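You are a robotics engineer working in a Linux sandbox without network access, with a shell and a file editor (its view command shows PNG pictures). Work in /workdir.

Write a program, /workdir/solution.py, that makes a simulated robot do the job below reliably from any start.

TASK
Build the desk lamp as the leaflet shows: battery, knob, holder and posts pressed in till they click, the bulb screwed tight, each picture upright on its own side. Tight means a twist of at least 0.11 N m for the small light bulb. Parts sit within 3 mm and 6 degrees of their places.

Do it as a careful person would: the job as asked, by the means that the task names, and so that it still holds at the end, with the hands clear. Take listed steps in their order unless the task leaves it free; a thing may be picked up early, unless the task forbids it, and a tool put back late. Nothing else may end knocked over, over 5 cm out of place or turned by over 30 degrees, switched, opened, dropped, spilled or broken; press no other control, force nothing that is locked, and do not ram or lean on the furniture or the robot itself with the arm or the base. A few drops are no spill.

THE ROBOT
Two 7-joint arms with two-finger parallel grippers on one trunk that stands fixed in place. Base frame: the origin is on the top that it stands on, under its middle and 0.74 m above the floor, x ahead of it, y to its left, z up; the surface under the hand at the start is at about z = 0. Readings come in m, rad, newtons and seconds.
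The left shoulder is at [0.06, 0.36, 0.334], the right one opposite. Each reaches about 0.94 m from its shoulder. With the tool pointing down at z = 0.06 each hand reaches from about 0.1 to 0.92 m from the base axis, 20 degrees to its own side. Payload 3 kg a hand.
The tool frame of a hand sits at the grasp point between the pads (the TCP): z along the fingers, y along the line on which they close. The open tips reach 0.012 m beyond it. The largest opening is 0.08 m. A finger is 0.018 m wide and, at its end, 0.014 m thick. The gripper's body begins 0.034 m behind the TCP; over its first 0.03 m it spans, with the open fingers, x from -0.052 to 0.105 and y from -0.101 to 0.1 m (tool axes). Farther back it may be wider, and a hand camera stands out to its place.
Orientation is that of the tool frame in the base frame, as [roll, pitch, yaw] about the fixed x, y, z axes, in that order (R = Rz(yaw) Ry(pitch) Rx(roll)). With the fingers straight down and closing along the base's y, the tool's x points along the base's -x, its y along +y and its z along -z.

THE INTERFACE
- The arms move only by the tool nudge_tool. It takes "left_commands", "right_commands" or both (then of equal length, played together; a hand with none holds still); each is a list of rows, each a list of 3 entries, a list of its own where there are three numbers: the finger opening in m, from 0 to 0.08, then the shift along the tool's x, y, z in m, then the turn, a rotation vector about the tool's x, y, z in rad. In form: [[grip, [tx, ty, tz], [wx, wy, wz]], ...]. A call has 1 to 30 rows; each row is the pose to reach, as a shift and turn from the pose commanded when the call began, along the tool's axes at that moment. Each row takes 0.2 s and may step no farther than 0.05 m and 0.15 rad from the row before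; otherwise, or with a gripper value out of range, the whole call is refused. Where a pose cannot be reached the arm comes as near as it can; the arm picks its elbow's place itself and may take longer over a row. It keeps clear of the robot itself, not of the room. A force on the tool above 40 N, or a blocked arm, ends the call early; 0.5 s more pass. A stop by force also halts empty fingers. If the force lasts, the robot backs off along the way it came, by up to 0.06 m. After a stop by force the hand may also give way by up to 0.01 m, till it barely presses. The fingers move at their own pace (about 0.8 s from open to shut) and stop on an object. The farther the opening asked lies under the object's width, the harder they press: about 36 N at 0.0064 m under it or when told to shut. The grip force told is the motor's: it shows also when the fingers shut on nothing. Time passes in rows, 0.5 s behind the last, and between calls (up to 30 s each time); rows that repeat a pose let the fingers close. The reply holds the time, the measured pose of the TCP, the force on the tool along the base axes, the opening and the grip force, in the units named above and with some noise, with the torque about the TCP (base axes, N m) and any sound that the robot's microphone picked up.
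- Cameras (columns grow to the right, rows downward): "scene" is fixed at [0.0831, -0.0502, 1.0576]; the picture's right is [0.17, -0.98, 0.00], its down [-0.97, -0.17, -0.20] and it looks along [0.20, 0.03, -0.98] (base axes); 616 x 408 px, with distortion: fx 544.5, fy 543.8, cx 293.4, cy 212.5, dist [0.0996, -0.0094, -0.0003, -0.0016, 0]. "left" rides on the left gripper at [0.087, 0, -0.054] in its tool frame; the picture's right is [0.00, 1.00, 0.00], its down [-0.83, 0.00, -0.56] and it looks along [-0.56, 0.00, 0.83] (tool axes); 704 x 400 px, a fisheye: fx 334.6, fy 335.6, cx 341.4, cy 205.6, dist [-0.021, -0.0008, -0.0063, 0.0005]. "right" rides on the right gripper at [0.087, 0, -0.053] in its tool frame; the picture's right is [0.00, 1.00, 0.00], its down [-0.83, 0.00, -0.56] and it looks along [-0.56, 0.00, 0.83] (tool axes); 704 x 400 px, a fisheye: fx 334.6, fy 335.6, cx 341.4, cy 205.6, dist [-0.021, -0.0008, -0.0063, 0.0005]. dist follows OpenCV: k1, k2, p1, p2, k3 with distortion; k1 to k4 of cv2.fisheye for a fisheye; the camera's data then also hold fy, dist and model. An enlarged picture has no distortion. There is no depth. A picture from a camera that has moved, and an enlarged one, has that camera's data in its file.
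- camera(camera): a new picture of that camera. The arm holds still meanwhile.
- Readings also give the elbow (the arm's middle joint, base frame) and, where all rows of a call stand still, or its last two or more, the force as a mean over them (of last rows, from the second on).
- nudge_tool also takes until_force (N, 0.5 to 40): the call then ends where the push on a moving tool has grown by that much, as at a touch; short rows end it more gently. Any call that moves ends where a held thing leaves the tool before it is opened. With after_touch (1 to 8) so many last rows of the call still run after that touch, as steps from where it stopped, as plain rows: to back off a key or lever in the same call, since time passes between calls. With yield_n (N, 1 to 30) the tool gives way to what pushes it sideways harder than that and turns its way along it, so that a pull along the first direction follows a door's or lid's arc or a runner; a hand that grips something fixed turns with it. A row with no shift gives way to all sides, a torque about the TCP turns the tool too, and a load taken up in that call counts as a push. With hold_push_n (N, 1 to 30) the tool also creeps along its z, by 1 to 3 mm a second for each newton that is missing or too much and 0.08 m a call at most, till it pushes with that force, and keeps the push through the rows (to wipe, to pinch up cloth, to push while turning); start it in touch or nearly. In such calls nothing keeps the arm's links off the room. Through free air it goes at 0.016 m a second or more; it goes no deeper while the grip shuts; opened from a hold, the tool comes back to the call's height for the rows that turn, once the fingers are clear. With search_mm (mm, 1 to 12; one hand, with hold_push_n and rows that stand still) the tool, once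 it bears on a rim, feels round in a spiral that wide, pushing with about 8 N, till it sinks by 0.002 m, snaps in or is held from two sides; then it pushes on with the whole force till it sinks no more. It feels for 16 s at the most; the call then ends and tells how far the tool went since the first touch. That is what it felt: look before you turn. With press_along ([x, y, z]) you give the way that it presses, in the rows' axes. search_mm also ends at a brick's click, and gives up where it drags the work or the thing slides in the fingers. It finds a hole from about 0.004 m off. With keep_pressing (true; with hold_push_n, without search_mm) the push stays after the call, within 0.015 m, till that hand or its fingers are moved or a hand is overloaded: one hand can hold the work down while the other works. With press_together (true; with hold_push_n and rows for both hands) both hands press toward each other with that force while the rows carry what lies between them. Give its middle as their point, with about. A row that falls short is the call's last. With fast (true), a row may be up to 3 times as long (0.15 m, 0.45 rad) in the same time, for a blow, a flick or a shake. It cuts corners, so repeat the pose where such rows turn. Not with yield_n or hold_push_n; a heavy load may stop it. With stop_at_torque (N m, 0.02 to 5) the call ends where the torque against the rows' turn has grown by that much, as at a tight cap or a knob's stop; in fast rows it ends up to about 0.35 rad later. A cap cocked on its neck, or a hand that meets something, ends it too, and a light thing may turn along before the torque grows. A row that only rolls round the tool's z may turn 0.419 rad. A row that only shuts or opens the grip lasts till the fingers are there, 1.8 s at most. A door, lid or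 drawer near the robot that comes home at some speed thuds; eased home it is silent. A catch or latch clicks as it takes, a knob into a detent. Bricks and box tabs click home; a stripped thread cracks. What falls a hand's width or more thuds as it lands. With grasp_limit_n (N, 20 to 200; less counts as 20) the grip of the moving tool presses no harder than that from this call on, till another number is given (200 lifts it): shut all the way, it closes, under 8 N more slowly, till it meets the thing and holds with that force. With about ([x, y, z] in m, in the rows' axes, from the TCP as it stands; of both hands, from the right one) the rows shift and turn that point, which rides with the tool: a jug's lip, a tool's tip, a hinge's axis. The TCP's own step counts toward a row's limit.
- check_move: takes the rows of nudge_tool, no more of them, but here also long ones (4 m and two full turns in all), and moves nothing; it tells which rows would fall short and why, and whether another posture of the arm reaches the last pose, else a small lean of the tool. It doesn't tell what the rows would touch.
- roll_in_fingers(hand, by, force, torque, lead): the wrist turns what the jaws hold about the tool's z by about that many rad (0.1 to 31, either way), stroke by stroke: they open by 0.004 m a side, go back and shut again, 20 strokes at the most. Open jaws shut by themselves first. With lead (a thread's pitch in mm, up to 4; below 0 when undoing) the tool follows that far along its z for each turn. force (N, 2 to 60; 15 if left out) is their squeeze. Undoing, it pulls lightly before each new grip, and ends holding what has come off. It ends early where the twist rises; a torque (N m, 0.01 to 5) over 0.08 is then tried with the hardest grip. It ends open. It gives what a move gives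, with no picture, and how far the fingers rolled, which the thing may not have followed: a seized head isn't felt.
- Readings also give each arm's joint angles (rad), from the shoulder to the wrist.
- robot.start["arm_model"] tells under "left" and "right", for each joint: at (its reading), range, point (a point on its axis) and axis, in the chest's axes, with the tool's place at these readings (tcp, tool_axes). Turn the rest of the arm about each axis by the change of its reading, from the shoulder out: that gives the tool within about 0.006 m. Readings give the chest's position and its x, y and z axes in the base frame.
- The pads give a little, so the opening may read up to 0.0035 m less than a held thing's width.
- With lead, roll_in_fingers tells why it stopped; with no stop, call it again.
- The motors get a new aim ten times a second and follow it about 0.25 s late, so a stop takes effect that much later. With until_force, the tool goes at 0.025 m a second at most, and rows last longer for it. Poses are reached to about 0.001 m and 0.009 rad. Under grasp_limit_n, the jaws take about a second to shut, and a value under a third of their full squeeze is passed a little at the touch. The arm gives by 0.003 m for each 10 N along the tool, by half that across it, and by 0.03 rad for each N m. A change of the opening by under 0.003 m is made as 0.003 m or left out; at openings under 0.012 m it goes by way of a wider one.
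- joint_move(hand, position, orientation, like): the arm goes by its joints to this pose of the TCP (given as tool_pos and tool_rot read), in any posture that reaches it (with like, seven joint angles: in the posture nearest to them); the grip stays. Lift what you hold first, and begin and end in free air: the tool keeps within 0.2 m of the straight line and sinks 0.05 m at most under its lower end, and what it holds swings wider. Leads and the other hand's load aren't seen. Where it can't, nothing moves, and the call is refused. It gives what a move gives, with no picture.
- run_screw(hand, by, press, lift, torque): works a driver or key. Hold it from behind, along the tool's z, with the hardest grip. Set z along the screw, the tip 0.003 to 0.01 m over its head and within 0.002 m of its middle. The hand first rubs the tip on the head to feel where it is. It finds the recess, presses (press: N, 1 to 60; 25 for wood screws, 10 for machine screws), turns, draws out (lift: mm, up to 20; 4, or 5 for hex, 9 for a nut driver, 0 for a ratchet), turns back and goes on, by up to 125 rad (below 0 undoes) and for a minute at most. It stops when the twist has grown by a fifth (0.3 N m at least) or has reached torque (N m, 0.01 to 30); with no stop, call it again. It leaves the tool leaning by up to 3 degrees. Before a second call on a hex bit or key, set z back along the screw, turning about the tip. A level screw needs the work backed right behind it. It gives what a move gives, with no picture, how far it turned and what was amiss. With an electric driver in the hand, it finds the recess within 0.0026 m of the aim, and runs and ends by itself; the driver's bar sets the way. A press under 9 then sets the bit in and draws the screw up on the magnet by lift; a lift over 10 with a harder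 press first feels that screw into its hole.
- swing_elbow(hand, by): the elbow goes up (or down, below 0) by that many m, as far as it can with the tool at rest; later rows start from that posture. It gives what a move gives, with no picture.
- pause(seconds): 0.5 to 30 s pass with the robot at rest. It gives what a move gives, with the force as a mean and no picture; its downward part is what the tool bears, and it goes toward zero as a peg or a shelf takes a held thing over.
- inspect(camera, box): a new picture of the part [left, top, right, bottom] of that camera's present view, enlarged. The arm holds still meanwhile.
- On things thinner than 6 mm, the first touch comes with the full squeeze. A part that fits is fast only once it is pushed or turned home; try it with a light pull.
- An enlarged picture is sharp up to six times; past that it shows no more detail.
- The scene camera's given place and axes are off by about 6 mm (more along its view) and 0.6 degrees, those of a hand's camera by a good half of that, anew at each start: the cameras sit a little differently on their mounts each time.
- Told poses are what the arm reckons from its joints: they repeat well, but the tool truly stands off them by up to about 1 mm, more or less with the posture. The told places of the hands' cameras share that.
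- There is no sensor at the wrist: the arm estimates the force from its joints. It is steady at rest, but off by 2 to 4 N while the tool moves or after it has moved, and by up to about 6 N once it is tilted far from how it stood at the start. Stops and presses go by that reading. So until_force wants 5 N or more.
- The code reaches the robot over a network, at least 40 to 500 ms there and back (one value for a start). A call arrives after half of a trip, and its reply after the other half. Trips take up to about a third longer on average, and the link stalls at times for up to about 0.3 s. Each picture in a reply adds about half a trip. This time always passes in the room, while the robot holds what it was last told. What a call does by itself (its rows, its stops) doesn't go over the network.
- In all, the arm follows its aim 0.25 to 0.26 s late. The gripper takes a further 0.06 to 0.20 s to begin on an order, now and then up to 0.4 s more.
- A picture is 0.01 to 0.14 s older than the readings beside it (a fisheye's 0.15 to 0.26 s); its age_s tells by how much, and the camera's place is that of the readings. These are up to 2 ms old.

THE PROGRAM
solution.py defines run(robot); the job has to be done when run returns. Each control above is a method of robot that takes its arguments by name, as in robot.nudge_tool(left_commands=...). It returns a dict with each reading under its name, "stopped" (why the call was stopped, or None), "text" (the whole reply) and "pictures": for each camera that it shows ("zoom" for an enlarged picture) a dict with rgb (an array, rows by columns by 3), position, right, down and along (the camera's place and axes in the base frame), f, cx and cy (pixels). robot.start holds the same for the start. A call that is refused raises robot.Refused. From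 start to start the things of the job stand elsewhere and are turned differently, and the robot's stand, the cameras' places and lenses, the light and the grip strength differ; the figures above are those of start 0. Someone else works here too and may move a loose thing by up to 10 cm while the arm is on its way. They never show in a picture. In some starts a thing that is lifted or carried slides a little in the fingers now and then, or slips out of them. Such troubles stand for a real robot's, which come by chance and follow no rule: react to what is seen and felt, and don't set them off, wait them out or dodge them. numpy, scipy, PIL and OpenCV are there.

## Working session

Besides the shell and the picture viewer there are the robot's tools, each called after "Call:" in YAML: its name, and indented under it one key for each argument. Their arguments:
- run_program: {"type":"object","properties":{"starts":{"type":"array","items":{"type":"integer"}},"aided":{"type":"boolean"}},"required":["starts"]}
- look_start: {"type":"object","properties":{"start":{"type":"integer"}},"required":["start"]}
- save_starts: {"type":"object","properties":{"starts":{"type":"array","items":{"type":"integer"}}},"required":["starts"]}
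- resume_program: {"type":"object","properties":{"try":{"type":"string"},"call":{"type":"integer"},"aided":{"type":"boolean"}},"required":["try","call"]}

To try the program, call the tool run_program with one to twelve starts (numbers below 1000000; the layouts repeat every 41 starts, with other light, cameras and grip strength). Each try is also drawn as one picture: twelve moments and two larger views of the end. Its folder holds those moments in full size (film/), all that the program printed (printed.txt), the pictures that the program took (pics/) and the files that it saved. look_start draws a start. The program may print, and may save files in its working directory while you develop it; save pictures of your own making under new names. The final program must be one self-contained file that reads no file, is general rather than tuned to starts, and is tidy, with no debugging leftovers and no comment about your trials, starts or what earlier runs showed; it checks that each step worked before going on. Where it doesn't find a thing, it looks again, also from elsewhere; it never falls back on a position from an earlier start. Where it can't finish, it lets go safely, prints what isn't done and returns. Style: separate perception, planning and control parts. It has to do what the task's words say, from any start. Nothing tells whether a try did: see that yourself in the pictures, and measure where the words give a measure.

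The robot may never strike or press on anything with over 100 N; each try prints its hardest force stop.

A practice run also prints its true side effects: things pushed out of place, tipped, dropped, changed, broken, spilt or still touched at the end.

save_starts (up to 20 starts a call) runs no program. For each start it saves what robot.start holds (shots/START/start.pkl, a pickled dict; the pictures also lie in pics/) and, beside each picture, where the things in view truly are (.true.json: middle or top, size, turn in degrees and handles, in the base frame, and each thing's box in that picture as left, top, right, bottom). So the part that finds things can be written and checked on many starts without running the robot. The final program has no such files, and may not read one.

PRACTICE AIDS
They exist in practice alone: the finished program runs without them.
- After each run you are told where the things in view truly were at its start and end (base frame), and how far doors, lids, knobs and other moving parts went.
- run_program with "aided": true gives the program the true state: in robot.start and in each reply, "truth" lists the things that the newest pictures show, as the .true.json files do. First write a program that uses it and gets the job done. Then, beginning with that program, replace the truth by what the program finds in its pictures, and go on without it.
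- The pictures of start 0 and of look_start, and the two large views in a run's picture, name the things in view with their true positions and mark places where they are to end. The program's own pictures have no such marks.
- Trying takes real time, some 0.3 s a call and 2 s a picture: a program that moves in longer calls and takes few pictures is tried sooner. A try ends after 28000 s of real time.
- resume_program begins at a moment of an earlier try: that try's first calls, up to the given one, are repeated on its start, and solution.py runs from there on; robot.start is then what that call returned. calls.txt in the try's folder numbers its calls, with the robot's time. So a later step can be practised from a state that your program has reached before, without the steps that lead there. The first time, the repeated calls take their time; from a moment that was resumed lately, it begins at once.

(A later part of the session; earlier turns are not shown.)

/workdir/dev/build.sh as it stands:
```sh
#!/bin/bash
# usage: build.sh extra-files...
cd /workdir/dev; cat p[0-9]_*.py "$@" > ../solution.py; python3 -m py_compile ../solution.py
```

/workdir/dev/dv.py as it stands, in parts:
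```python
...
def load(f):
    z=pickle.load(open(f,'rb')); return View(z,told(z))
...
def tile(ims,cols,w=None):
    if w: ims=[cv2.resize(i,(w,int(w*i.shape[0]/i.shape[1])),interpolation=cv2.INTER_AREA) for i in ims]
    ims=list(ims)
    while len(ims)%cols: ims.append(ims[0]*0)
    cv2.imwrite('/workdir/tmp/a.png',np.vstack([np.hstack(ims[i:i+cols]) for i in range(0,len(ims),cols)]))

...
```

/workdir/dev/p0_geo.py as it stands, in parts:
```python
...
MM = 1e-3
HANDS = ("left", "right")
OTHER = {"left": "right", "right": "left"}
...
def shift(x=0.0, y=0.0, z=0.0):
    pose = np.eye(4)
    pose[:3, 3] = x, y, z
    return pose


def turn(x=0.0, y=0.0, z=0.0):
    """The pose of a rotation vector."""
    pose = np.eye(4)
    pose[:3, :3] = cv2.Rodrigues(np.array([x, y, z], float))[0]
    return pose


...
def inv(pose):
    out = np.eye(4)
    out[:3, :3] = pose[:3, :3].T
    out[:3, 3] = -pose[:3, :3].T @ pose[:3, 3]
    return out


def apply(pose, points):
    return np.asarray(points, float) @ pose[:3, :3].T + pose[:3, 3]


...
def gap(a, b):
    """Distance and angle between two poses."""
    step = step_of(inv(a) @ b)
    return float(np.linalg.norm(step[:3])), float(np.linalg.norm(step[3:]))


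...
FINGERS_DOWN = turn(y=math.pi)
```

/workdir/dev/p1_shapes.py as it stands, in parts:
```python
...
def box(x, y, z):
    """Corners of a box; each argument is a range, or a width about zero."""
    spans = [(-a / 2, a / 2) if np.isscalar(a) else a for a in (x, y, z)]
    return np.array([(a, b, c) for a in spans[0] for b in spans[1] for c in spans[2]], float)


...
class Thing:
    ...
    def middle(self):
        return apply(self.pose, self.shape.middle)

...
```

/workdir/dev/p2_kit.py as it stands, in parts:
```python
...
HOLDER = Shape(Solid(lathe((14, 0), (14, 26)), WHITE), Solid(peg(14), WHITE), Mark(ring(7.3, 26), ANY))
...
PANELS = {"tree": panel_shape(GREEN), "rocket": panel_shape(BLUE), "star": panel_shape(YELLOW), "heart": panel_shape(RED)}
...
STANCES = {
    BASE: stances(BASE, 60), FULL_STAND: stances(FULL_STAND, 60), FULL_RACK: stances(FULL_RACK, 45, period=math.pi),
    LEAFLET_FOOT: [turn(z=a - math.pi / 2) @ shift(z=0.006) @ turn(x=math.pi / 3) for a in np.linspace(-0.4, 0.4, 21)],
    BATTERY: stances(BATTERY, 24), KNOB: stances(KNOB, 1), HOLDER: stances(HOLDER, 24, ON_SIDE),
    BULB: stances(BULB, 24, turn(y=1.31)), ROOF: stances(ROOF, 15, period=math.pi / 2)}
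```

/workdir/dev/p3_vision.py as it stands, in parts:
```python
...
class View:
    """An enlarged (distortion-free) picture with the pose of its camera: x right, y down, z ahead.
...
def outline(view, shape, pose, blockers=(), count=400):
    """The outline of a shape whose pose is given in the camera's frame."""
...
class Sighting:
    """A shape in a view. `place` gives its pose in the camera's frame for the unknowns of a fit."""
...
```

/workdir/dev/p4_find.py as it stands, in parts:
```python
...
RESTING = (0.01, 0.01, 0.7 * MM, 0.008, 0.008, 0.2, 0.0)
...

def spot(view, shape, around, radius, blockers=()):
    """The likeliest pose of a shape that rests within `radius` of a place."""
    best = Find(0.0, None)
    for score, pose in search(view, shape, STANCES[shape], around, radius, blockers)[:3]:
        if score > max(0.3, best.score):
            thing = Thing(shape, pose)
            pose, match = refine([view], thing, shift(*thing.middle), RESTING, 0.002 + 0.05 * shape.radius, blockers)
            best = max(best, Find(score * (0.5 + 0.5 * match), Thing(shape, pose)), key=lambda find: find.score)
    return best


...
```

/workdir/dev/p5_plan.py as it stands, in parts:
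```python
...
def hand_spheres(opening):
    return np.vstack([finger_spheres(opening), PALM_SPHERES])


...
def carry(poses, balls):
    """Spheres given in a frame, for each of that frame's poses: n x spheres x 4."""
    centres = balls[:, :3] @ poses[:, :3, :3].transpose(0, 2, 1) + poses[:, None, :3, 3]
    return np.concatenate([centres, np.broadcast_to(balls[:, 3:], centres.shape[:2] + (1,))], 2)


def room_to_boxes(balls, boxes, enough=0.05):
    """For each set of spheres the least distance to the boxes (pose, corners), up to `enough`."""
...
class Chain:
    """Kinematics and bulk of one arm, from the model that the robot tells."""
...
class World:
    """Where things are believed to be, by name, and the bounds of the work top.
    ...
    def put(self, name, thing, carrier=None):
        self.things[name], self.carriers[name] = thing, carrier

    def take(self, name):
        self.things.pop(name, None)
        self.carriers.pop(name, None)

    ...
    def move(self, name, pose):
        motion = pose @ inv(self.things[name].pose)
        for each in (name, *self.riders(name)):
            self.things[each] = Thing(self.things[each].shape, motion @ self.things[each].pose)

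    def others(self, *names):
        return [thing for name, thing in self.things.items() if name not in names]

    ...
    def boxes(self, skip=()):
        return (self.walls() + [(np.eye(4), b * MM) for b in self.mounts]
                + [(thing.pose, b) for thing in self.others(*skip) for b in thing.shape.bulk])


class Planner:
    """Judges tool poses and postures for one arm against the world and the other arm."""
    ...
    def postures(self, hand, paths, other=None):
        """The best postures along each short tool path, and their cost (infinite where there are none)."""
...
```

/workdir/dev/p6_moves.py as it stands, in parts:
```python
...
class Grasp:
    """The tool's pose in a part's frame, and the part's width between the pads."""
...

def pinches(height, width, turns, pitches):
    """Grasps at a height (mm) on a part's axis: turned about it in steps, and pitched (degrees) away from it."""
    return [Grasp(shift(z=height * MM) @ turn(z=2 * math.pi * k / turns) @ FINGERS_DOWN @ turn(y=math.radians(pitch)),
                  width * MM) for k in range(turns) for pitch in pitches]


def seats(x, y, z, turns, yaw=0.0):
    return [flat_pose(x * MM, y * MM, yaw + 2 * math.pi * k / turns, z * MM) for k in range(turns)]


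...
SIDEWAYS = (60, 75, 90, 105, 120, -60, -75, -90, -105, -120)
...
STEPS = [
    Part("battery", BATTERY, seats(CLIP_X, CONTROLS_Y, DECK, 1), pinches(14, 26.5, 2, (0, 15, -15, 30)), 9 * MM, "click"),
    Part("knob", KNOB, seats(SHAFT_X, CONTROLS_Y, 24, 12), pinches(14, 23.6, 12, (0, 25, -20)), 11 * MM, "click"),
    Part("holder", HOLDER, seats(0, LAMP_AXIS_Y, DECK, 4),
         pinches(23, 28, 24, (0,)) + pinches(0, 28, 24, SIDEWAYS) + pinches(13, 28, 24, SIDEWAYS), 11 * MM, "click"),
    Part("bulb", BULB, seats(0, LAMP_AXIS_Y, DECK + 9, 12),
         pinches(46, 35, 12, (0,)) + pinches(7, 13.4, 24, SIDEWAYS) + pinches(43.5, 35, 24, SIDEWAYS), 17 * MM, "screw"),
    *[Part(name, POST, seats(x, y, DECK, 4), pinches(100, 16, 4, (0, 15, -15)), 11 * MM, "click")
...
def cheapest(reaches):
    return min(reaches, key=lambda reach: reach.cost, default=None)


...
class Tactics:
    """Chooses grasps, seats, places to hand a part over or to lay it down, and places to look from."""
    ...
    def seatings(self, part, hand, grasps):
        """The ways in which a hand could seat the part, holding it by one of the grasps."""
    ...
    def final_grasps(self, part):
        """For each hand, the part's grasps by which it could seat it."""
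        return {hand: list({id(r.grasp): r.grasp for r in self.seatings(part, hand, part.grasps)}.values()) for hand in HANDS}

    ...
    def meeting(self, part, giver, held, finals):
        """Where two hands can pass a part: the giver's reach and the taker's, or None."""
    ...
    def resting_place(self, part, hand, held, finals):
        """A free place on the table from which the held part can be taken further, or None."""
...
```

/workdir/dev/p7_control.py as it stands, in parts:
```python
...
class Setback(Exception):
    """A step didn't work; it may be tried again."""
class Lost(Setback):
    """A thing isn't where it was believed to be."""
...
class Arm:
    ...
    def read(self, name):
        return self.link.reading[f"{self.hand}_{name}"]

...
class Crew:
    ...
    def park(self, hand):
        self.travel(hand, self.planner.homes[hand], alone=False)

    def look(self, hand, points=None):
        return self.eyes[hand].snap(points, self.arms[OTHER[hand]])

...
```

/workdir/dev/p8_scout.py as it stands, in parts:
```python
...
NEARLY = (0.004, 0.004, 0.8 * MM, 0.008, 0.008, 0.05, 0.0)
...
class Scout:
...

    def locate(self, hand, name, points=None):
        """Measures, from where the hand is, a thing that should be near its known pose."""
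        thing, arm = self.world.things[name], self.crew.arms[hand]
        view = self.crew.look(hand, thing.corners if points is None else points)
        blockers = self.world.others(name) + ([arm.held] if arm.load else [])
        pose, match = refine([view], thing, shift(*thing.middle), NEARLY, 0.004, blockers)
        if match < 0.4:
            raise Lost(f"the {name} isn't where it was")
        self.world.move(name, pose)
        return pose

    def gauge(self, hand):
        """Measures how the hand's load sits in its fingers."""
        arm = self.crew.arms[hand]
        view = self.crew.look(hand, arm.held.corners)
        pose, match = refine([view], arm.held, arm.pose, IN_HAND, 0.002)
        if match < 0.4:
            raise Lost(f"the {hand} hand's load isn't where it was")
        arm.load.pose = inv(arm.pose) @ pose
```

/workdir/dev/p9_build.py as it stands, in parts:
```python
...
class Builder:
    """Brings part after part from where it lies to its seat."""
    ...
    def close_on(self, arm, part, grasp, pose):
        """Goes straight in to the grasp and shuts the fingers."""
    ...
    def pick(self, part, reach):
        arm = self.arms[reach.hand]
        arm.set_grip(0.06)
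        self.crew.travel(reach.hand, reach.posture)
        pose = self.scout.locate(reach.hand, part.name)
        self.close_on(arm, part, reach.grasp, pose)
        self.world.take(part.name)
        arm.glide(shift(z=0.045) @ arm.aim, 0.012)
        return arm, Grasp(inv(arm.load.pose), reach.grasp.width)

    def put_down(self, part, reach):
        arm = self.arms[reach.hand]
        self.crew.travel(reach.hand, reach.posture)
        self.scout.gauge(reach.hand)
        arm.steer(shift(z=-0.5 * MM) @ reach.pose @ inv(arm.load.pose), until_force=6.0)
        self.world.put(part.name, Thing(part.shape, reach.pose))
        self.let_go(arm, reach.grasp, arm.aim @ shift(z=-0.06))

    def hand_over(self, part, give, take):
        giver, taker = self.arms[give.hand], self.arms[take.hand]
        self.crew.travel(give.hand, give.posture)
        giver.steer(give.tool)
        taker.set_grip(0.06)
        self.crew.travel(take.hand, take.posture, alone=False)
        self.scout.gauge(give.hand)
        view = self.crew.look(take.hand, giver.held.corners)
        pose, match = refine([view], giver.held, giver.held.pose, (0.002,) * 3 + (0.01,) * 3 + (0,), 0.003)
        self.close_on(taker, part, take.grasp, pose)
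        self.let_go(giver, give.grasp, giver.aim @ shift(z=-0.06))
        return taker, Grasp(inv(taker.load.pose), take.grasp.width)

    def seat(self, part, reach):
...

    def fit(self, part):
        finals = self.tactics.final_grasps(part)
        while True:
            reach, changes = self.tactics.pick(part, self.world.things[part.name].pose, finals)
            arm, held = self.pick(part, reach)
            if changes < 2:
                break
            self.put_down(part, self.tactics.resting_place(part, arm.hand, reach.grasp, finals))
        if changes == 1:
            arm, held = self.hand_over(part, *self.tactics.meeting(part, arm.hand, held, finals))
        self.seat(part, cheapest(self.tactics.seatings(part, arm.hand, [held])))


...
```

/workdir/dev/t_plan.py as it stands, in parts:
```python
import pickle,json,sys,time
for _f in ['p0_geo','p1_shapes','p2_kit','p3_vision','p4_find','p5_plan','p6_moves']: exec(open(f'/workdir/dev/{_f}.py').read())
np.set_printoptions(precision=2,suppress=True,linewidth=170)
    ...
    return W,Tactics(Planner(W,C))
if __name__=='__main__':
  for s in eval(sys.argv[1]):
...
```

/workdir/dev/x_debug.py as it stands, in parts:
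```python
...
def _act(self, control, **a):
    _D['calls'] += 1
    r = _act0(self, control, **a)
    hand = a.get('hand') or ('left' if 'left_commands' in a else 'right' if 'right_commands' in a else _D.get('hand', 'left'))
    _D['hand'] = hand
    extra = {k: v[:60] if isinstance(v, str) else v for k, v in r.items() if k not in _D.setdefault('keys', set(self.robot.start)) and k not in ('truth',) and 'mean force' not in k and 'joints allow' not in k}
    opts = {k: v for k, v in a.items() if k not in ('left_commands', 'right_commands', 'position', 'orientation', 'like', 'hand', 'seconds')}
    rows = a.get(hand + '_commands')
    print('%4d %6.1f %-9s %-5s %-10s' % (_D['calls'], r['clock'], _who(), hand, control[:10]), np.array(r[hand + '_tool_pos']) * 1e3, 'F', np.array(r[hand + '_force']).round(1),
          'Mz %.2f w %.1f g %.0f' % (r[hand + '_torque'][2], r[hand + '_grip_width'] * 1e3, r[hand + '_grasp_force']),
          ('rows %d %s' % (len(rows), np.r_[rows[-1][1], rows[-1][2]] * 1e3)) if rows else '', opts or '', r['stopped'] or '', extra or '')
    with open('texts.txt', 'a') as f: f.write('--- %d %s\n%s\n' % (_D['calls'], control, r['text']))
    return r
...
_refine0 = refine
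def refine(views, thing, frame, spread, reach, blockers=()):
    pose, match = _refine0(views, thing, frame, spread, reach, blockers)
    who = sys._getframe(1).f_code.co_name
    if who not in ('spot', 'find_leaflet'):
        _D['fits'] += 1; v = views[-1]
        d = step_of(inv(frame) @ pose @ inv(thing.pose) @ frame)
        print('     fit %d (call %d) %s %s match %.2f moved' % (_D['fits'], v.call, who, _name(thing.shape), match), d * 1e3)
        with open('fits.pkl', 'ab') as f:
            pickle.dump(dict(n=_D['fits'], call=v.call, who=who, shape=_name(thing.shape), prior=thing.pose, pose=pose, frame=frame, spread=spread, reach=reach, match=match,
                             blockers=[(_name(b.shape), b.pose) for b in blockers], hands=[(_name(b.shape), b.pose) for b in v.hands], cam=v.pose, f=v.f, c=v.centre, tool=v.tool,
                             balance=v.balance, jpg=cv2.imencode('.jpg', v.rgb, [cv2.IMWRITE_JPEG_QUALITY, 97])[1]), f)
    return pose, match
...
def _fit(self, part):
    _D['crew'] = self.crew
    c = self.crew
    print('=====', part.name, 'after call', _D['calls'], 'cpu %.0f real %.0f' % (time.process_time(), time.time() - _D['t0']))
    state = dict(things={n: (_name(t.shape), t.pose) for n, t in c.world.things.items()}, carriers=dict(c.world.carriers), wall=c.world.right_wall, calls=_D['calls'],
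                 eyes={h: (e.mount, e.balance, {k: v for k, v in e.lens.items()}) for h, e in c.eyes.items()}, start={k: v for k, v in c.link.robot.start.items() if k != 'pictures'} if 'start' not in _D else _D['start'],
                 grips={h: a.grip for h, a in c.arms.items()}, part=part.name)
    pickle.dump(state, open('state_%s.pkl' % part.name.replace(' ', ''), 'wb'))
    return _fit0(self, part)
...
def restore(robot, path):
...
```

```bash
cd /workdir/dev; grep -A25 -m1 "^--- 83 " ../runs/009_start1/texts.txt | tail -6; cat > dw.py <<'E'
import pickle,json,sys,time,glob
for _f in ['p0_geo','p1_shapes','p2_kit','p3_vision','p4_find','p5_plan','p6_moves']: exec(open(f'/workdir/dev/{_f}.py').read())
np.set_printoptions(precision=2,suppress=True,linewidth=170)
def _shape(n): return PANELS[n] if n in PANELS else globals()[n]
def state(path):
    st=pickle.load(open(path,'rb')); C={h:Chain(st['start'],h) for h in HANDS}; W=World([c.shoulder for c in C.values()])
    for n,(s,p) in st['things'].items(): W.put(n,Thing(_shape(s),p),st['carriers'][n])
    W.right_wall=st['wall']; return W,Tactics(Planner(W,C))
def plot(W,balls=None,f='/workdir/tmp/a.png',k=800):
    im=np.full((int(.9*k),int(1.3*k),3),255,'u1'); px=lambda p:np.c_[(.65-p[:,1])*k,(.82-p[:,0])*k].astype(np.int32)
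    for P,b in W.boxes()[2:]:
        c=apply(P,b); cv2.polylines(im,[cv2.convexHull(px(c))],True,(0,0,0) if c[:,2].max()>.05 else (0,140,0),1)
    for n,t in W.things.items(): cv2.putText(im,n,tuple(px(t.middle[None])[0].tolist()),0,.35,(200,0,0))
    if balls is not None:
        for b in balls: cv2.circle(im,tuple(px(b[None,:3])[0].tolist()),int(b[3]*k),(0,0,255),1)
    if f: cv2.imwrite(f,im)
    return im
PART={p.name:p for p in STEPS}
def fits(run):
    out=[]
    with open(f'/workdir/runs/{run}/fits.pkl','rb') as f:
        while True:
            try: out.append(pickle.load(f))
            except EOFError: return {o['n']:o for o in out}
def fview(o):
    return View(dict(rgb=cv2.imdecode(o['jpg'],1),f=o['f'],cx=o['c'][0],cy=o['c'][1]),o['cam'],o['balance'],[Thing(_shape(n),p) for n,p in o['hands']])
def fblock(o): return [Thing(_shape(n),p) for n,p in o['blockers']]
def G(im,gam=.55): return (255*(im[...,::-1]/255.)**gam).astype('u1')
def draw(v,items,im=None):
    im=G(v.rgb).copy() if im is None else im
    for shape,pose,b in items:
        L=outline(v,shape,inv(v.pose)@pose,b,500)
        for p,r in zip(L.pixels,L.rim): cv2.circle(im,tuple((p*16).round().astype(int)),14,(0,255,255) if r else (255,0,255),-1,cv2.LINE_AA,4)
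    return im
def tile(ims,cols,w=None):
    if w: ims=[cv2.resize(i,(w,int(w*i.shape[0]/i.shape[1])),interpolation=cv2.INTER_AREA) for i in ims]
    H=max(i.shape[0] for i in ims); Wd=max(i.shape[1] for i in ims); ims=[np.pad(i,((0,H-i.shape[0]),(0,Wd-i.shape[1]),(0,0))) for i in ims]
    while len(ims)%cols: ims.append(ims[0]*0)
    cv2.imwrite('/workdir/tmp/a.png',np.vstack([np.hstack(ims[i:i+cols]) for i in range(0,len(ims),cols)]))
def show(run,ns,cols=3,w=520):
    F=fits(run); ims=[]
    for n in ns:
        o=F[n]; v=fview(o); im=draw(v,[(_shape(o['shape']),o['pose'],fblock(o))]); cv2.putText(im,'%d %s %.2f'%(n,o['who'],o['match']),(8,28),0,.9,(255,255,255),2); ims.append(im)
    tile(ims,cols,w)
if __name__=='__main__' and len(sys.argv)>2 and sys.argv[0].endswith('dw.py'): show(sys.argv[1],eval(sys.argv[2]),*map(int,sys.argv[3:]))
E
cat > /tmp/t.py <<'E'
exec(open('/workdir/dev/dw.py').read())
W,K=state('/workdir/runs/009_start1/state_holder.pkl'); p=PART['holder']; P=W.things['holder'].pose; print(P)
for g in p.grasps:
    t=P@g.pose
    if t[2,2]<-.8 and abs(t[2,1])<.1:
        b=carry(t[None],hand_spheres(g.opening))
        rooms={n:min(room_to_boxes(b,[(x.pose,c)])[0] for c in x.shape.bulk) for n,x in W.things.items() if n!='holder'}
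        n=min(rooms,key=rooms.get); print(g.pose[2,3],t[:3,2],t[:3,0],n,'%.3f'%rooms[n],[K.planner.postures(h,t[None,None],K.parked[OTHER[h]])[1] for h in HANDS])
plot(W,b[0])
E
python3 /tmp/t.py
```

```text
chest axes: [[1.0, 0.0, 0.0], [0.0, 1.0, 0.0], [0.0, 0.0, 1.0]]
heard: snap
stopped in row 10 (right hand): the force on the tool changed by as much as was asked; the commanded pose now lies on the row's line, as far along as the tool got
--- 84 pause
clock: 148.1
left_tool_pos: [0.3304, 0.3425, 0.4701]
[[ 0.    0.97  0.26  0.5 ]
 [-0.    0.26 -0.97 -0.01]
 [-1.   -0.    0.    0.01]
 [ 0.    0.    0.    1.  ]]
0.0 [-0.13  0.48 -0.87] [-0.22  0.84  0.5 ] post 1 -0.030 [array([0.22]), array([0.58])]
0.0 [-0.07  0.25 -0.97] [-0.25  0.93  0.26] leaflet -0.016 [array([0.03]), array([0.56])]
0.0 [ 0. -0. -1.] [-0.26  0.97 -0.  ] leaflet -0.012 [array([0.]), array([0.36])]
0.0 [ 0.07 -0.25 -0.97] [-0.25  0.93 -0.26] bulb -0.011 [array([0.12]), array([1.26])]
0.0 [ 0.13 -0.48 -0.87] [-0.22  0.84 -0.5 ] bulb -0.031 [array([0.25]), array([1.14])]
0.0 [-0.13  0.48 -0.87] [ 0.22 -0.84 -0.5 ] post 1 -0.030 [array([0.42]), array([0.58])]
0.0 [-0.07  0.25 -0.97] [ 0.25 -0.93 -0.26] leaflet -0.016 [array([0.43]), array([0.56])]
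0.0 [ 0. -0. -1.] [ 0.26 -0.97  0.  ] leaflet -0.012 [array([0.48]), array([0.39])]
0.0 [ 0.07 -0.25 -0.97] [ 0.25 -0.93  0.26] leaflet -0.009 [array([0.5]), array([0.06])]
0.0 [ 0.13 -0.48 -0.87] [ 0.22 -0.84  0.5 ] leaflet -0.009 [array([0.25]), array([0.09])]
0.013000000000000001 [-0.13  0.48 -0.87] [-0.22  0.84  0.5 ] post 1 -0.032 [array([0.2]), array([0.55])]
0.013000000000000001 [-0.07  0.25 -0.97] [-0.25  0.93  0.26] post 1 -0.026 [array([0.03]), array([0.57])]
0.013000000000000001 [ 0. -0. -1.] [-0.26  0.97 -0.  ] leaflet -0.015 [array([0.]), array([0.51])]
0.013000000000000001 [ 0.07 -0.25 -0.97] [-0.25  0.93 -0.26] leaflet -0.012 [array([0.11]), array([1.28])]
0.013000000000000001 [ 0.13 -0.48 -0.87] [-0.22  0.84 -0.5 ] bulb -0.031 [array([0.25]), array([1.16])]
0.013000000000000001 [-0.13  0.48 -0.87] [ 0.22 -0.84 -0.5 ] post 1 -0.032 [array([0.42]), array([0.55])]
0.013000000000000001 [-0.07  0.25 -0.97] [ 0.25 -0.93 -0.26] post 1 -0.026 [array([0.43]), array([0.57])]
0.013000000000000001 [ 0. -0. -1.] [ 0.26 -0.97  0.  ] leaflet -0.015 [array([0.47]), array([0.4])]
0.013000000000000001 [ 0.07 -0.25 -0.97] [ 0.25 -0.93  0.26] leaflet -0.012 [array([0.47]), array([0.06])]
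0.013000000000000001 [ 0.13 -0.48 -0.87] [ 0.22 -0.84  0.5 ] leaflet -0.012 [array([0.25]), array([0.09])]
```

View /workdir/tmp/a.png

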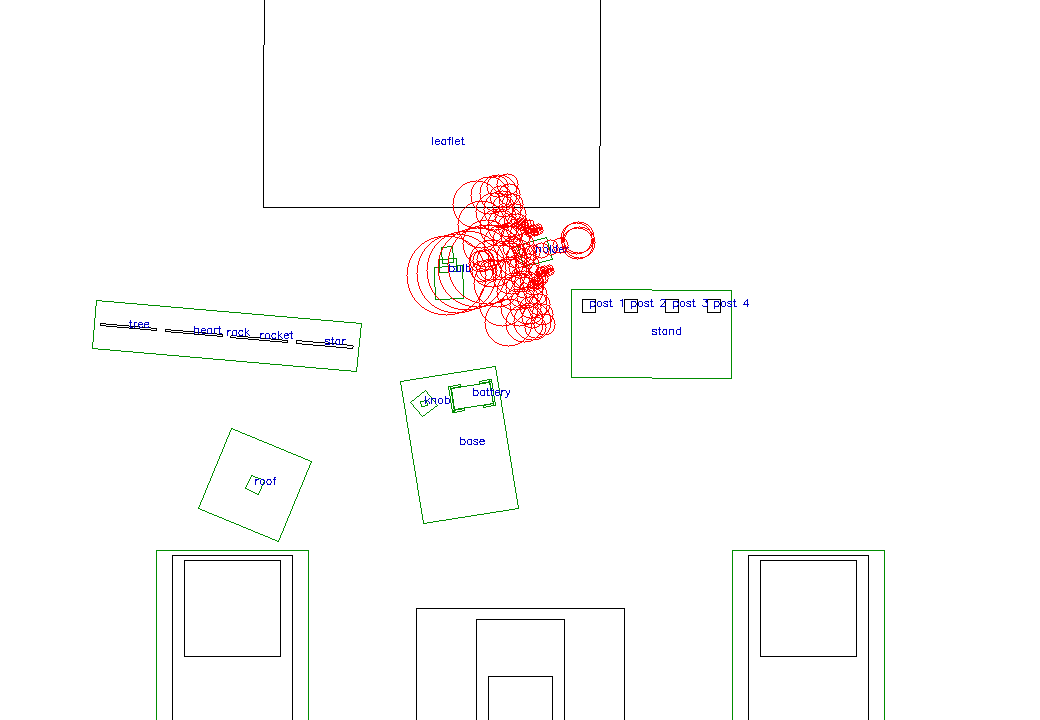

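```bash
cd /workdir/dev; python3 - <<'E'
s=open('p6_moves.py').read()
old=s[s.index('def pinches'):s.index('def seats')]
new='''def pinches(height, width, turns, pitches, rolls=(0,)):
    """Grasps at a height (mm) on a part's axis: turned about it in steps, pitched away from it and rolled (degrees)."""
    return [Grasp(shift(z=height * MM) @ turn(z=2 * math.pi * k / turns) @ FINGERS_DOWN
                  @ turn(y=math.radians(pitch)) @ turn(z=math.radians(roll)), width * MM)
            for k in range(turns) for pitch in pitches for roll in rolls]


'''
s=s.replace(old,new)
s=s.replace('''pinches(23, 28, 24, (0,)) + pinches(0, 28, 24, SIDEWAYS) + pinches(13, 28, 24, SIDEWAYS), 11''','''pinches(23, 28, 24, (0,)) + pinches(0, 28, 24, SIDEWAYS) + pinches(13, 28, 24, SIDEWAYS)
         + pinches(7.5, 37, 24, (90,), (90, -90)), 11''')
s=s.replace('''pinches(43.5, 35, 24, SIDEWAYS), 17''','''pinches(43.5, 35, 24, SIDEWAYS, (0, 20, -20)), 17''')
open('p6_moves.py','w').write(s)
E
cat > resume.sh <<'E'
#!/bin/bash
# usage: resume.sh run part [last-part] [extra files]   -> builds a solution that goes on from the saved state
cd /workdir/dev; run=$1; part=$2; last=$3; shift 3
cat > /tmp/x_resume.py <<EOF
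def run(robot):
    builder, k = restore(robot, '/workdir/runs/$run/state_$part.pkl')
    for part in STEPS[k:]:
        builder.fit(part)
        if part.name.replace(' ', '') == '$last': break
    pickle.dump(0, open('end.pkl', 'wb'))
    try: Builder.fit(builder, STEPS[STEPS.index(part) + 1]) if False else None
    except Exception: pass
    for hand in HANDS: builder.crew.park(hand)
EOF
./build.sh x_debug.py /tmp/x_resume.py "$@"
python3 -c "
import pickle; print('resume at call', pickle.load(open('/workdir/runs/$run/state_$part.pkl','rb'))['calls'])"
E
chmod +x resume.sh; ./resume.sh 009_start1 holder roof
cat > log.sh <<'E'
#!/bin/bash
# usage: log.sh run [from-pattern] [to-pattern]
f=/workdir/runs/$1/printed.txt
sed -n "/${2:-.}/,/${3:-ZZZZ}/p" $f | grep -v "joint_move.*g [0-9]* *$\|pause" | sed -E 's/nudge_tool //; s/stopped in row ([0-9]+) \((left|right) hand\): /STOP\1 /g; s/the force on the tool changed by as much as was asked[^{]*/force /; s/\{.STOP[^,}]*//; s/ +/ /g; s/\[ /[/g; s/until_force/uf/' | cut -c1-${W:-210}
E
chmod +x log.sh
```

```text
resume at call 124
```

Call:
resume_program:
  try: "009_start1"
  call: 124

```text
start 1: the program crashed; ended at 242 s after 26 calls; force stops 0; side effects: none; picture: runs/010_start1/film.png
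truly, at the start (base frame, m): lamp base middle [0.264, 0.076, 0.018], turned 99.0 degrees; green tree panel middle [0.413, 0.489, 0.059], turned -95.0 degrees; blue rocket panel middle [0.4, 0.326, 0.059], turned -95.0 degrees; yellow star panel middle [0.393, 0.244, 0.059], turned -95.0 degrees; red heart panel middle [0.404, 0.408, 0.059], turned -95.0 degrees; lamp roof middle [0.215, 0.332, 0.012], turned 157.0 degrees; corner post middle [0.438, -0.087, 0.072], turned -90.0 degrees; corner post middle [0.438, -0.139, 0.072], turned -90.0 degrees; corner post middle [0.438, -0.191, 0.072], turned -90.0 degrees; corner post middle [0.438, -0.243, 0.072], turned -90.0 degrees; bulb holder middle [0.504, -0.019, 0.014], turned 105.0 degrees; small light bulb middle [0.48, 0.089, 0.014], turned -61.0 degrees; lamp battery middle [0.25, 0.191, 0.009], turned 160.0 degrees; dimmer knob middle [0.171, -0.101, 0.009], turned 165.0 degrees; panel stand middle [0.402, 0.367, 0.01], turned -95.0 degrees; lamp leaflet middle [0.66, 0.11, 0.133], turned -90.0 degrees
truly, at the end (base frame, m): lamp base middle [0.263, 0.075, 0.018], turned 99.0 degrees; green tree panel middle [0.413, 0.489, 0.059], turned -95.0 degrees; blue rocket panel middle [0.4, 0.326, 0.059], turned -95.0 degrees; yellow star panel middle [0.393, 0.244, 0.059], turned -95.0 degrees; red heart panel middle [0.404, 0.408, 0.059], turned -95.0 degrees; lamp roof middle [0.215, 0.332, 0.012], turned 157.0 degrees; corner post middle [0.438, -0.087, 0.072], turned -90.0 degrees; corner post middle [0.438, -0.139, 0.072], turned -90.0 degrees; corner post middle [0.438, -0.191, 0.072], turned -90.0 degrees; corner post middle [0.438, -0.243, 0.072], turned -90.0 degrees; bulb holder middle [0.253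, -0.095, 0.014], turned -50.0 degrees; small light bulb middle [0.48, 0.089, 0.014], turned -61.0 degrees; lamp battery middle [0.325, 0.059, 0.029], turned 99.0 degrees; lamp parts stand middle [0.403, -0.165, 0.009], turned -90.0 degrees; lamp leaflet middle [0.66, 0.11, 0.133], turned -90.0 degrees
.04 -45.     0.     0.     0.  ]   
 138  223.3 travel    left  joint_move [509.4 177.7 332.2] F [-0.5  1.3 -0.5] Mz -0.04 w 36.5 g 32    
 139  225.3 travel    left  joint_move [329.3 342.2 469.7] F [ 0.3 -0.1 -0.4] Mz 0.03 w 36.5 g 32    
 140  227.3 travel    left  joint_move [424.5 100.7 298.6] F [-1.2  2.  -0.6] Mz 0.02 w 36.5 g 32    
 141  229.2 travel    left  joint_move [249.7 -89.9  48.3] F [ 0.   1.3 -0.2] Mz 0.10 w 36.5 g 32    
 142  230.4 rest      left  pause      [250.  -89.8  48.5] F [0.1 0.9 0.1] Mz 0.09 w 36.5 g 32    
     fit 2 (call 143) gauge HOLDER match 0.91 moved [ 0.06 -0.02  0.16 -0.31 -3.44 -2.53]
 144  233.2 put_down  left  nudge_tool [250.3 -90.3  14.4] F [-0.4  1.2 -0.1] Mz 0.21 w 36.5 g 33 rows 2 [-0.79 -0.06 35.24 -2.03  3.12  1.13] {'until_force': 6.0} stopped in row 2 (left hand): the force on the tool changed by as much as was asked; the commanded pose now lies on the row's line, as far along as the tool got {'stopped in row 2 (left hand)': 'the force on the tool changed by as much as was asked; the c'}
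 145  234.3 set_grip  left  nudge_tool [250.2 -90.3  14.3] F [-0.4  1.1 -0.3] Mz 0.19 w 47.7 g 0 rows 1 [0. 0. 0. 0. 0. 0.]   
 146  235.6 let_go    left  nudge_tool [250.  -90.5  74.1] F [-1.   1.1 -1.3] Mz -0.03 w 47.7 g 0 rows 3 [  0.   0. -60.   0.   0.   0.]   
 147  237.4 set_grip  left  nudge_tool [250.  -90.9  74.4] F [-0.8  1.  -1.1] Mz -0.06 w 59.6 g 0 rows 1 [0. 0. 0. 0. 0. 0.]   
 148  240.5 travel    left  joint_move [255.4 -84.6  74. ] F [-1.2  0.1  0.3] Mz 0.09 w 59.6 g 0    
 149  241.6 rest      left  pause      [255.4 -84.6  74. ] F [-1.1  0.1  0.3] Mz 0.06 w 59.6 g 0    
     fit 3 (call 150) locate HOLDER match 0.11 moved [-0.9  -0.58  0.03 -0.01  0.09 -7.16]
Traceback (most recent call last):
  File "solution.py", line 1640, in run
    builder.fit(part)
    ~~~~~~~~~~~^^^^^^
  File "solution.py", line 1621, in _fit
    return _fit0(self, part)
  File "solution.py", line 1548, in fit
    arm, held = self.pick(part, reach)
                ~~~~~~~~~^^^^^^^^^^^^^
  File "solution.py", line 1491, in pick
    pose = self.scout.locate(reach.hand, part.name)
  File "solution.py", line 1440, in locate
    raise Lost(f"the {name} isn't where it was")
<run_path>.Lost: the holder isn't where it was
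```

```bash
cd /workdir/dev; ./log.sh 010_start1 | head -12; python3 dw.py 010_start1 "[1,2,3]"; grep -i "things" -A12 ../runs/010_start1/calls.txt | head; ls ../runs/010_start1/things
```

```text
===== holder after call 125 cpu 1 real 178
 126 203.5 set_grip left [314.5 119.9 89.8] F [-0.6 0.4 -1.3] Mz -0.04 w 60.3 g 0 rows 1 [0. 0. 0. 0. 0. 0.] 
 fit 1 (call 131) locate HOLDER match 0.91 moved [-0.7 -0.15 0.8 0.8 0.55 3.13]
 132 212.7 close_on left [504.1 -19.5 49.6] F [-0.8 0.6 -0.4] Mz 0.15 w 48.3 g 0 rows 1 [0.65 -0.37 24.7 0.75 0.34 -6.8 ] 
 134 215.9 close_on left [504.8 -19. 14.3] F [-1.4 0.4 -0.3] Mz 0.12 w 48.3 g 0 rows 2 [-0.24 0.33 34.8 0.75 0.33 1.2 ] {'uf': 8.0} 
 135 217.5 set_grip left [504.8 -18.9 14.4] F [-1.3 0.4 -0.4] Mz 0.14 w 36.5 g 32 rows 1 [0. 0. 0. 0. 0. 0.] 
 137 220.2 pick left [504.3 -19. 59.5] F [-1.5 0.5 -1.2] Mz -0.06 w 36.7 g 32 rows 4 [0.01 0.04 -45. 0. 0. 0. ] 
 fit 2 (call 143) gauge HOLDER match 0.91 moved [0.06 -0.02 0.16 -0.31 -3.44 -2.53]
 144 233.2 put_down left [250.3 -90.3 14.4] F [-0.4 1.2 -0.1] Mz 0.21 w 36.5 g 33 rows 2 [-0.79 -0.06 35.24 -2.03 3.12 1.13] {'uf': 6.0} STOP2 force {'stopped in row 2 (left hand)': 'the force on the tool chang
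 145 234.3 set_grip left [250.2 -90.3 14.3] F [-0.4 1.1 -0.3] Mz 0.19 w 47.7 g 0 rows 1 [0. 0. 0. 0. 0. 0.] 
 146 235.6 let_go left [250. -90.5 74.1] F [-1. 1.1 -1.3] Mz -0.03 w 47.7 g 0 rows 3 [0. 0. -60. 0. 0. 0.] 
 147 237.4 set_grip left [250. -90.9 74.4] F [-0.8 1. -1.1] Mz -0.06 w 59.6 g 0 rows 1 [0. 0. 0. 0. 0. 0.] ls: cannot access '../runs/010_start1/things': No such file or directory
```

View /workdir/tmp/a.png

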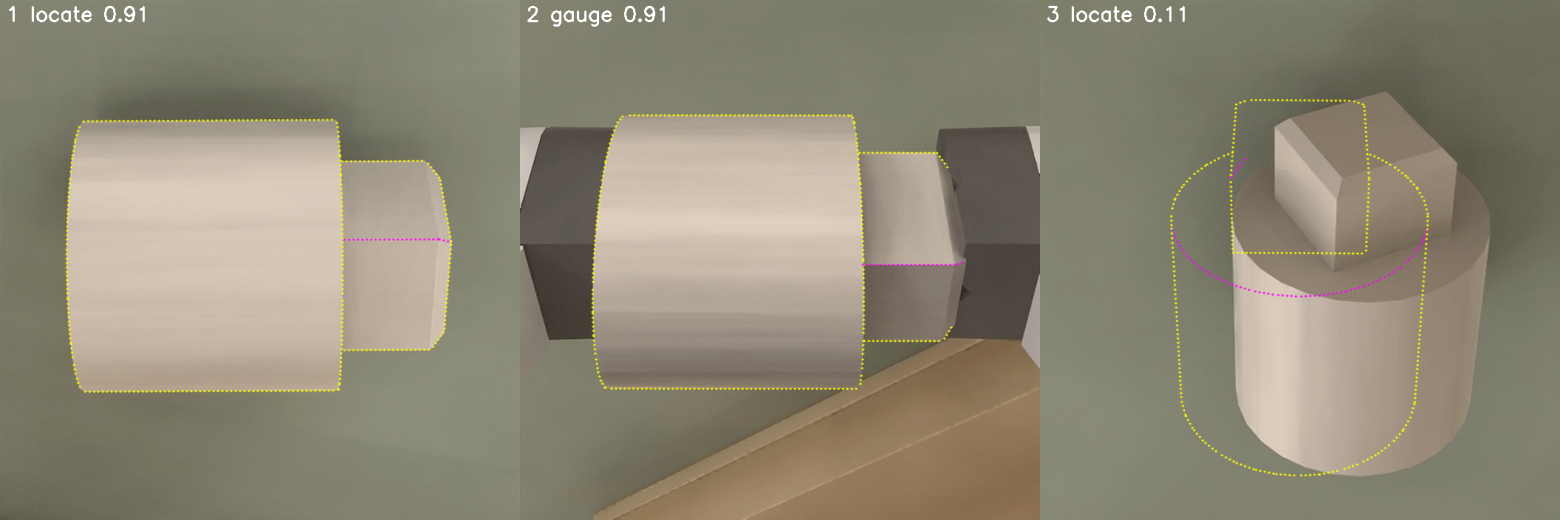

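```bash
cd /workdir/dev; python3 - <<'E'
s=open('p4_find.py').read()
s=s.replace('''def spot(view''','''def settle(view, thing, spread, reach, blockers=()):
    """Fits a resting thing to a view; the holder may have rolled, so its peg is tried at several angles."""
    frame = shift(*thing.middle)
    pose, match = refine([view], thing, frame, spread, reach, blockers)
    if thing.shape is HOLDER:
        spun = [pose @ turn(z=angle) for angle in np.radians(np.arange(-40, 50, 8))]
        pose = max(spun, key=lambda p: Sighting(view, HOLDER, lambda x: inv(view.pose) @ p, blockers).match(None))
        pose, match = refine([view], Thing(HOLDER, pose), frame, (*spread[:6], 0.1), 1.5 * MM, blockers)
    return pose, match


def spot(view''')
s=s.replace('''            thing = Thing(shape, pose)
            pose, match = refine([view], thing, shift(*thing.middle), RESTING, 0.002 + 0.05 * shape.radius, blockers)
''','''            pose, match = settle(view, Thing(shape, pose), RESTING, 0.002 + 0.05 * shape.radius, blockers)
''')
open('p4_find.py','w').write(s)
s=open('p8_scout.py').read()
old=s[s.index('    def locate'):s.index('    def gauge')]
new='''    def locate(self, hand, name):
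        """Measures, from where the hand is, a thing that should be near its known pose."""
        thing, arm = self.world.things[name], self.crew.arms[hand]
        blockers = self.world.others(name) + ([arm.held] if arm.load else [])
        pose, match = settle(self.crew.look(hand, thing.corners), thing, NEARLY, 0.004, blockers)
        if match < 0.55 and thing.shape in STANCES:
            view = self.crew.look(hand, thing.middle + box(*[0.1 + thing.shape.radius] * 2, 0.02))
            find = spot(view, thing.shape, thing.middle, 0.06, blockers)
            if find.score > 0.5:
                pose, match = settle(self.crew.look(hand, find.thing.corners), find.thing, NEARLY, 0.003, blockers)
        if match < 0.3:
            raise Lost(f"the {name} isn't where it was")
        self.world.move(name, pose)
        return pose

'''
s=s.replace(old,new)
open('p8_scout.py','w').write(s)
s=open('p9_build.py').read()
old=s[s.index('    def fit(self'):s.index('def run')]
new='''    def advance(self, part, finals):
        """Takes the part one step further; True once it is seated."""
        arm = next((arm for arm in self.arms.values() if arm.load), None)
        if arm is None:
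            reach, _ = self.tactics.pick(part, self.world.things[part.name].pose, finals)
            if reach is None:
                raise Setback(f"no grasp is free for the {part.name}")
            self.pick(part, reach)
            return False
        held = Grasp(inv(arm.load.pose), arm.width)
        if reach := cheapest(self.tactics.seatings(part, arm.hand, [held])):
            self.seat(part, reach)
            return True
        if meeting := self.tactics.meeting(part, arm.hand, held, finals):
            self.hand_over(part, *meeting)
        elif reach := self.tactics.resting_place(part, arm.hand, held, finals):
            self.put_down(part, reach)
        else:
            raise Setback(f"there is no way on with the {part.name}")
        return False

    def fit(self, part):
        finals = self.tactics.final_grasps(part)
        for _ in range(8):
            if self.advance(part, finals):
                return


'''
s=s.replace(old,new)
s=s.replace('''        self.close_on(arm, part, reach.grasp, pose)
        self.world.take(part.name)
''','''        distance, angle = gap(pose @ reach.grasp.pose, reach.tool)
        if distance > 0.005 or angle > 0.1:
            return
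        self.close_on(arm, part, reach.grasp, pose)
        self.world.take(part.name)
''').replace("        return arm, Grasp(inv(arm.load.pose), reach.grasp.width)\n","").replace("        return taker, Grasp(inv(taker.load.pose), take.grasp.width)\n","")
open('p9_build.py','w').write(s)
s=open('x_debug.py').read()
s=s.replace("if who not in ('spot', 'find_leaflet'):","who = sys._getframe(2).f_code.co_name if who == 'settle' else who\n    if who not in ('spot', 'find_leaflet'):")
s=s.replace("and 'joints allow' not in k}","and 'joints allow' not in k and not k.startswith('stopped')}")
s=s.replace("r['stopped'] or '', extra or '')","extra or '', (r['stopped'] or '').replace('the force on the tool changed by as much as was asked', 'force').split('; the commanded')[0])")
open('x_debug.py','w').write(s)
E
./resume.sh 009_start1 holder roof
```

```text
resume at call 124
```

Call:
resume_program:
  try: "009_start1"
  call: 124

```text
start 1: the program crashed; ended at 659 s after 287 calls; force stops 0; side effects: none; picture: runs/011_start1/film.png
truly, at the start (base frame, m): lamp base middle [0.264, 0.076, 0.018], turned 99.0 degrees; green tree panel middle [0.413, 0.489, 0.059], turned -95.0 degrees; blue rocket panel middle [0.4, 0.326, 0.059], turned -95.0 degrees; yellow star panel middle [0.393, 0.244, 0.059], turned -95.0 degrees; red heart panel middle [0.404, 0.408, 0.059], turned -95.0 degrees; lamp roof middle [0.215, 0.332, 0.012], turned 157.0 degrees; corner post middle [0.438, -0.087, 0.072], turned -90.0 degrees; corner post middle [0.438, -0.139, 0.072], turned -90.0 degrees; corner post middle [0.438, -0.191, 0.072], turned -90.0 degrees; corner post middle [0.438, -0.243, 0.072], turned -90.0 degrees; bulb holder middle [0.504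, -0.019, 0.014], turned 105.0 degrees; small light bulb middle [0.48, 0.089, 0.014], turned -61.0 degrees; lamp battery middle [0.25, 0.191, 0.009], turned 160.0 degrees; dimmer knob middle [0.171, -0.101, 0.009], turned 165.0 degrees; panel stand middle [0.402, 0.367, 0.01], turned -95.0 degrees; lamp leaflet middle [0.66, 0.11, 0.133], turned -90.0 degrees
truly, at the end (base frame, m): lamp base middle [0.261, 0.07, 0.018], turned 94.0 degrees; green tree panel middle [0.413, 0.489, 0.059], turned -95.0 degrees; blue rocket panel middle [0.4, 0.326, 0.059], turned -95.0 degrees; yellow star panel middle [0.393, 0.244, 0.059], turned -95.0 degrees; red heart panel middle [0.404, 0.408, 0.059], turned -95.0 degrees; lamp roof middle [0.215, 0.332, 0.012], turned 157.0 degrees; corner post middle [0.194, 0.025, 0.074], turned 4.0 degrees; corner post middle [0.188, 0.105, 0.074], turned 4.0 degrees; corner post middle [0.274, 0.031, 0.074], turned 4.0 degrees; corner post middle [0.268, 0.11, 0.074], turned 94.0 degrees; bulb holder middle [0.231, 0.068, 0.028], turned -178.0 degrees; small light bulb middle [0.232, 0.068, 0.062], turned -148.0 degrees; lamp battery middle [0.321, 0.049, 0.029], turned 94.0 degrees; dimmer knob middle [0.316, 0.11, 0.033], turned 112.0 degrees; panel stand middle [0.402, 0.367, 0.01], turned -95.0 degrees
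 right nudge_tool [268.1 111.3 120.5] F [-1.9 -7.6 26.6] Mz -0.02 w 15.8 g 32 rows 7 [-0.13 -0.4  13.64 -0.83 -0.38  1.12] {'until_force': 32.0} {'heard': 'snap'} 
 399  639.8 rest      right pause      [268.1 111.4 120.4] F [-1.5 -7.5 27. ] Mz -0.02 w 15.8 g 32    
 400  640.7 seat      right nudge_tool [268.1 111.1 120.4] F [ 1.  -5.3 19.6] Mz -0.02 w 15.8 g 32 rows 1 [ 0.    0.02 -4.    0.    0.    0.  ]   
 401  642.6 set_grip  right nudge_tool [268.  110.9 120.3] F [ 1.7  0.2 -1.5] Mz 0.05 w 26.7 g 0 rows 1 [0. 0. 0. 0. 0. 0.]   
 402  643.9 let_go    right nudge_tool [268.1 109.7 172. ] F [ 1.3 -0.6 -2.7] Mz -0.20 w 26.7 g 0 rows 3 [  0.04   0.27 -60.     0.     0.     0.  ]   
 403  645.0 rest      right pause      [268.  109.9 171.7] F [ 1.2 -0.6 -2.5] Mz -0.21 w 26.7 g 0    
     fit 51 (call 404) locate POST match 0.84 moved [ 0.12  0.29  0.31 -0.24  0.14  3.42]
===== tree after call 404 cpu 17 real 625
 405  647.0 set_grip  left  nudge_tool [329.7 341.9 470. ] F [-1.3  1.1  0.3] Mz -0.03 w 60.5 g 0 rows 1 [0. 0. 0. 0. 0. 0.]   
 406  649.8 travel    right joint_move [460.6 -79.1 453.4] F [ 0.7  0.  -2.1] Mz 0.13 w 26.7 g 0    
 407  651.7 travel    right joint_move [ 329.4 -341.7  689.2] F [ 1.8  1.2 -2. ] Mz -0.03 w 26.7 g 0    
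 408  653.8 travel    right joint_move [ 330.1 -341.5  469.6] F [ 3.9  2.  -1.3] Mz 0.00 w 26.7 g 0    
 409  657.5 travel    left  joint_move [411.3 489.8 164. ] F [-1.9  0.1 -0.2] Mz 0.09 w 60.5 g 0    
 410  658.7 rest      left  pause      [411.3 489.7 164.1] F [-1.9  0.1 -0.4] Mz 0.10 w 60.5 g 0    
     fit 52 (call 411) locate tree match 0.28 moved [-0.05  0.05 -0.03  0.05  0.32 -6.35]
Traceback (most recent call last):
  File "solution.py", line 1671, in run
    builder.fit(part)
    ~~~~~~~~~~~^^^^^^
  File "solution.py", line 1652, in _fit
    return _fit0(self, part)
  File "solution.py", line 1583, in fit
    if self.advance(part, finals):
       ~~~~~~~~~~~~^^^^^^^^^^^^^^
  File "solution.py", line 1566, in advance
    self.pick(part, reach)
    ~~~~~~~~~^^^^^^^^^^^^^
  File "solution.py", line 1505, in pick
    pose = self.scout.locate(reach.hand, part.name)
  File "solution.py", line 1454, in locate
    raise Lost(f"the {name} isn't where it was")
<run_path>.Lost: the tree isn't where it was
```

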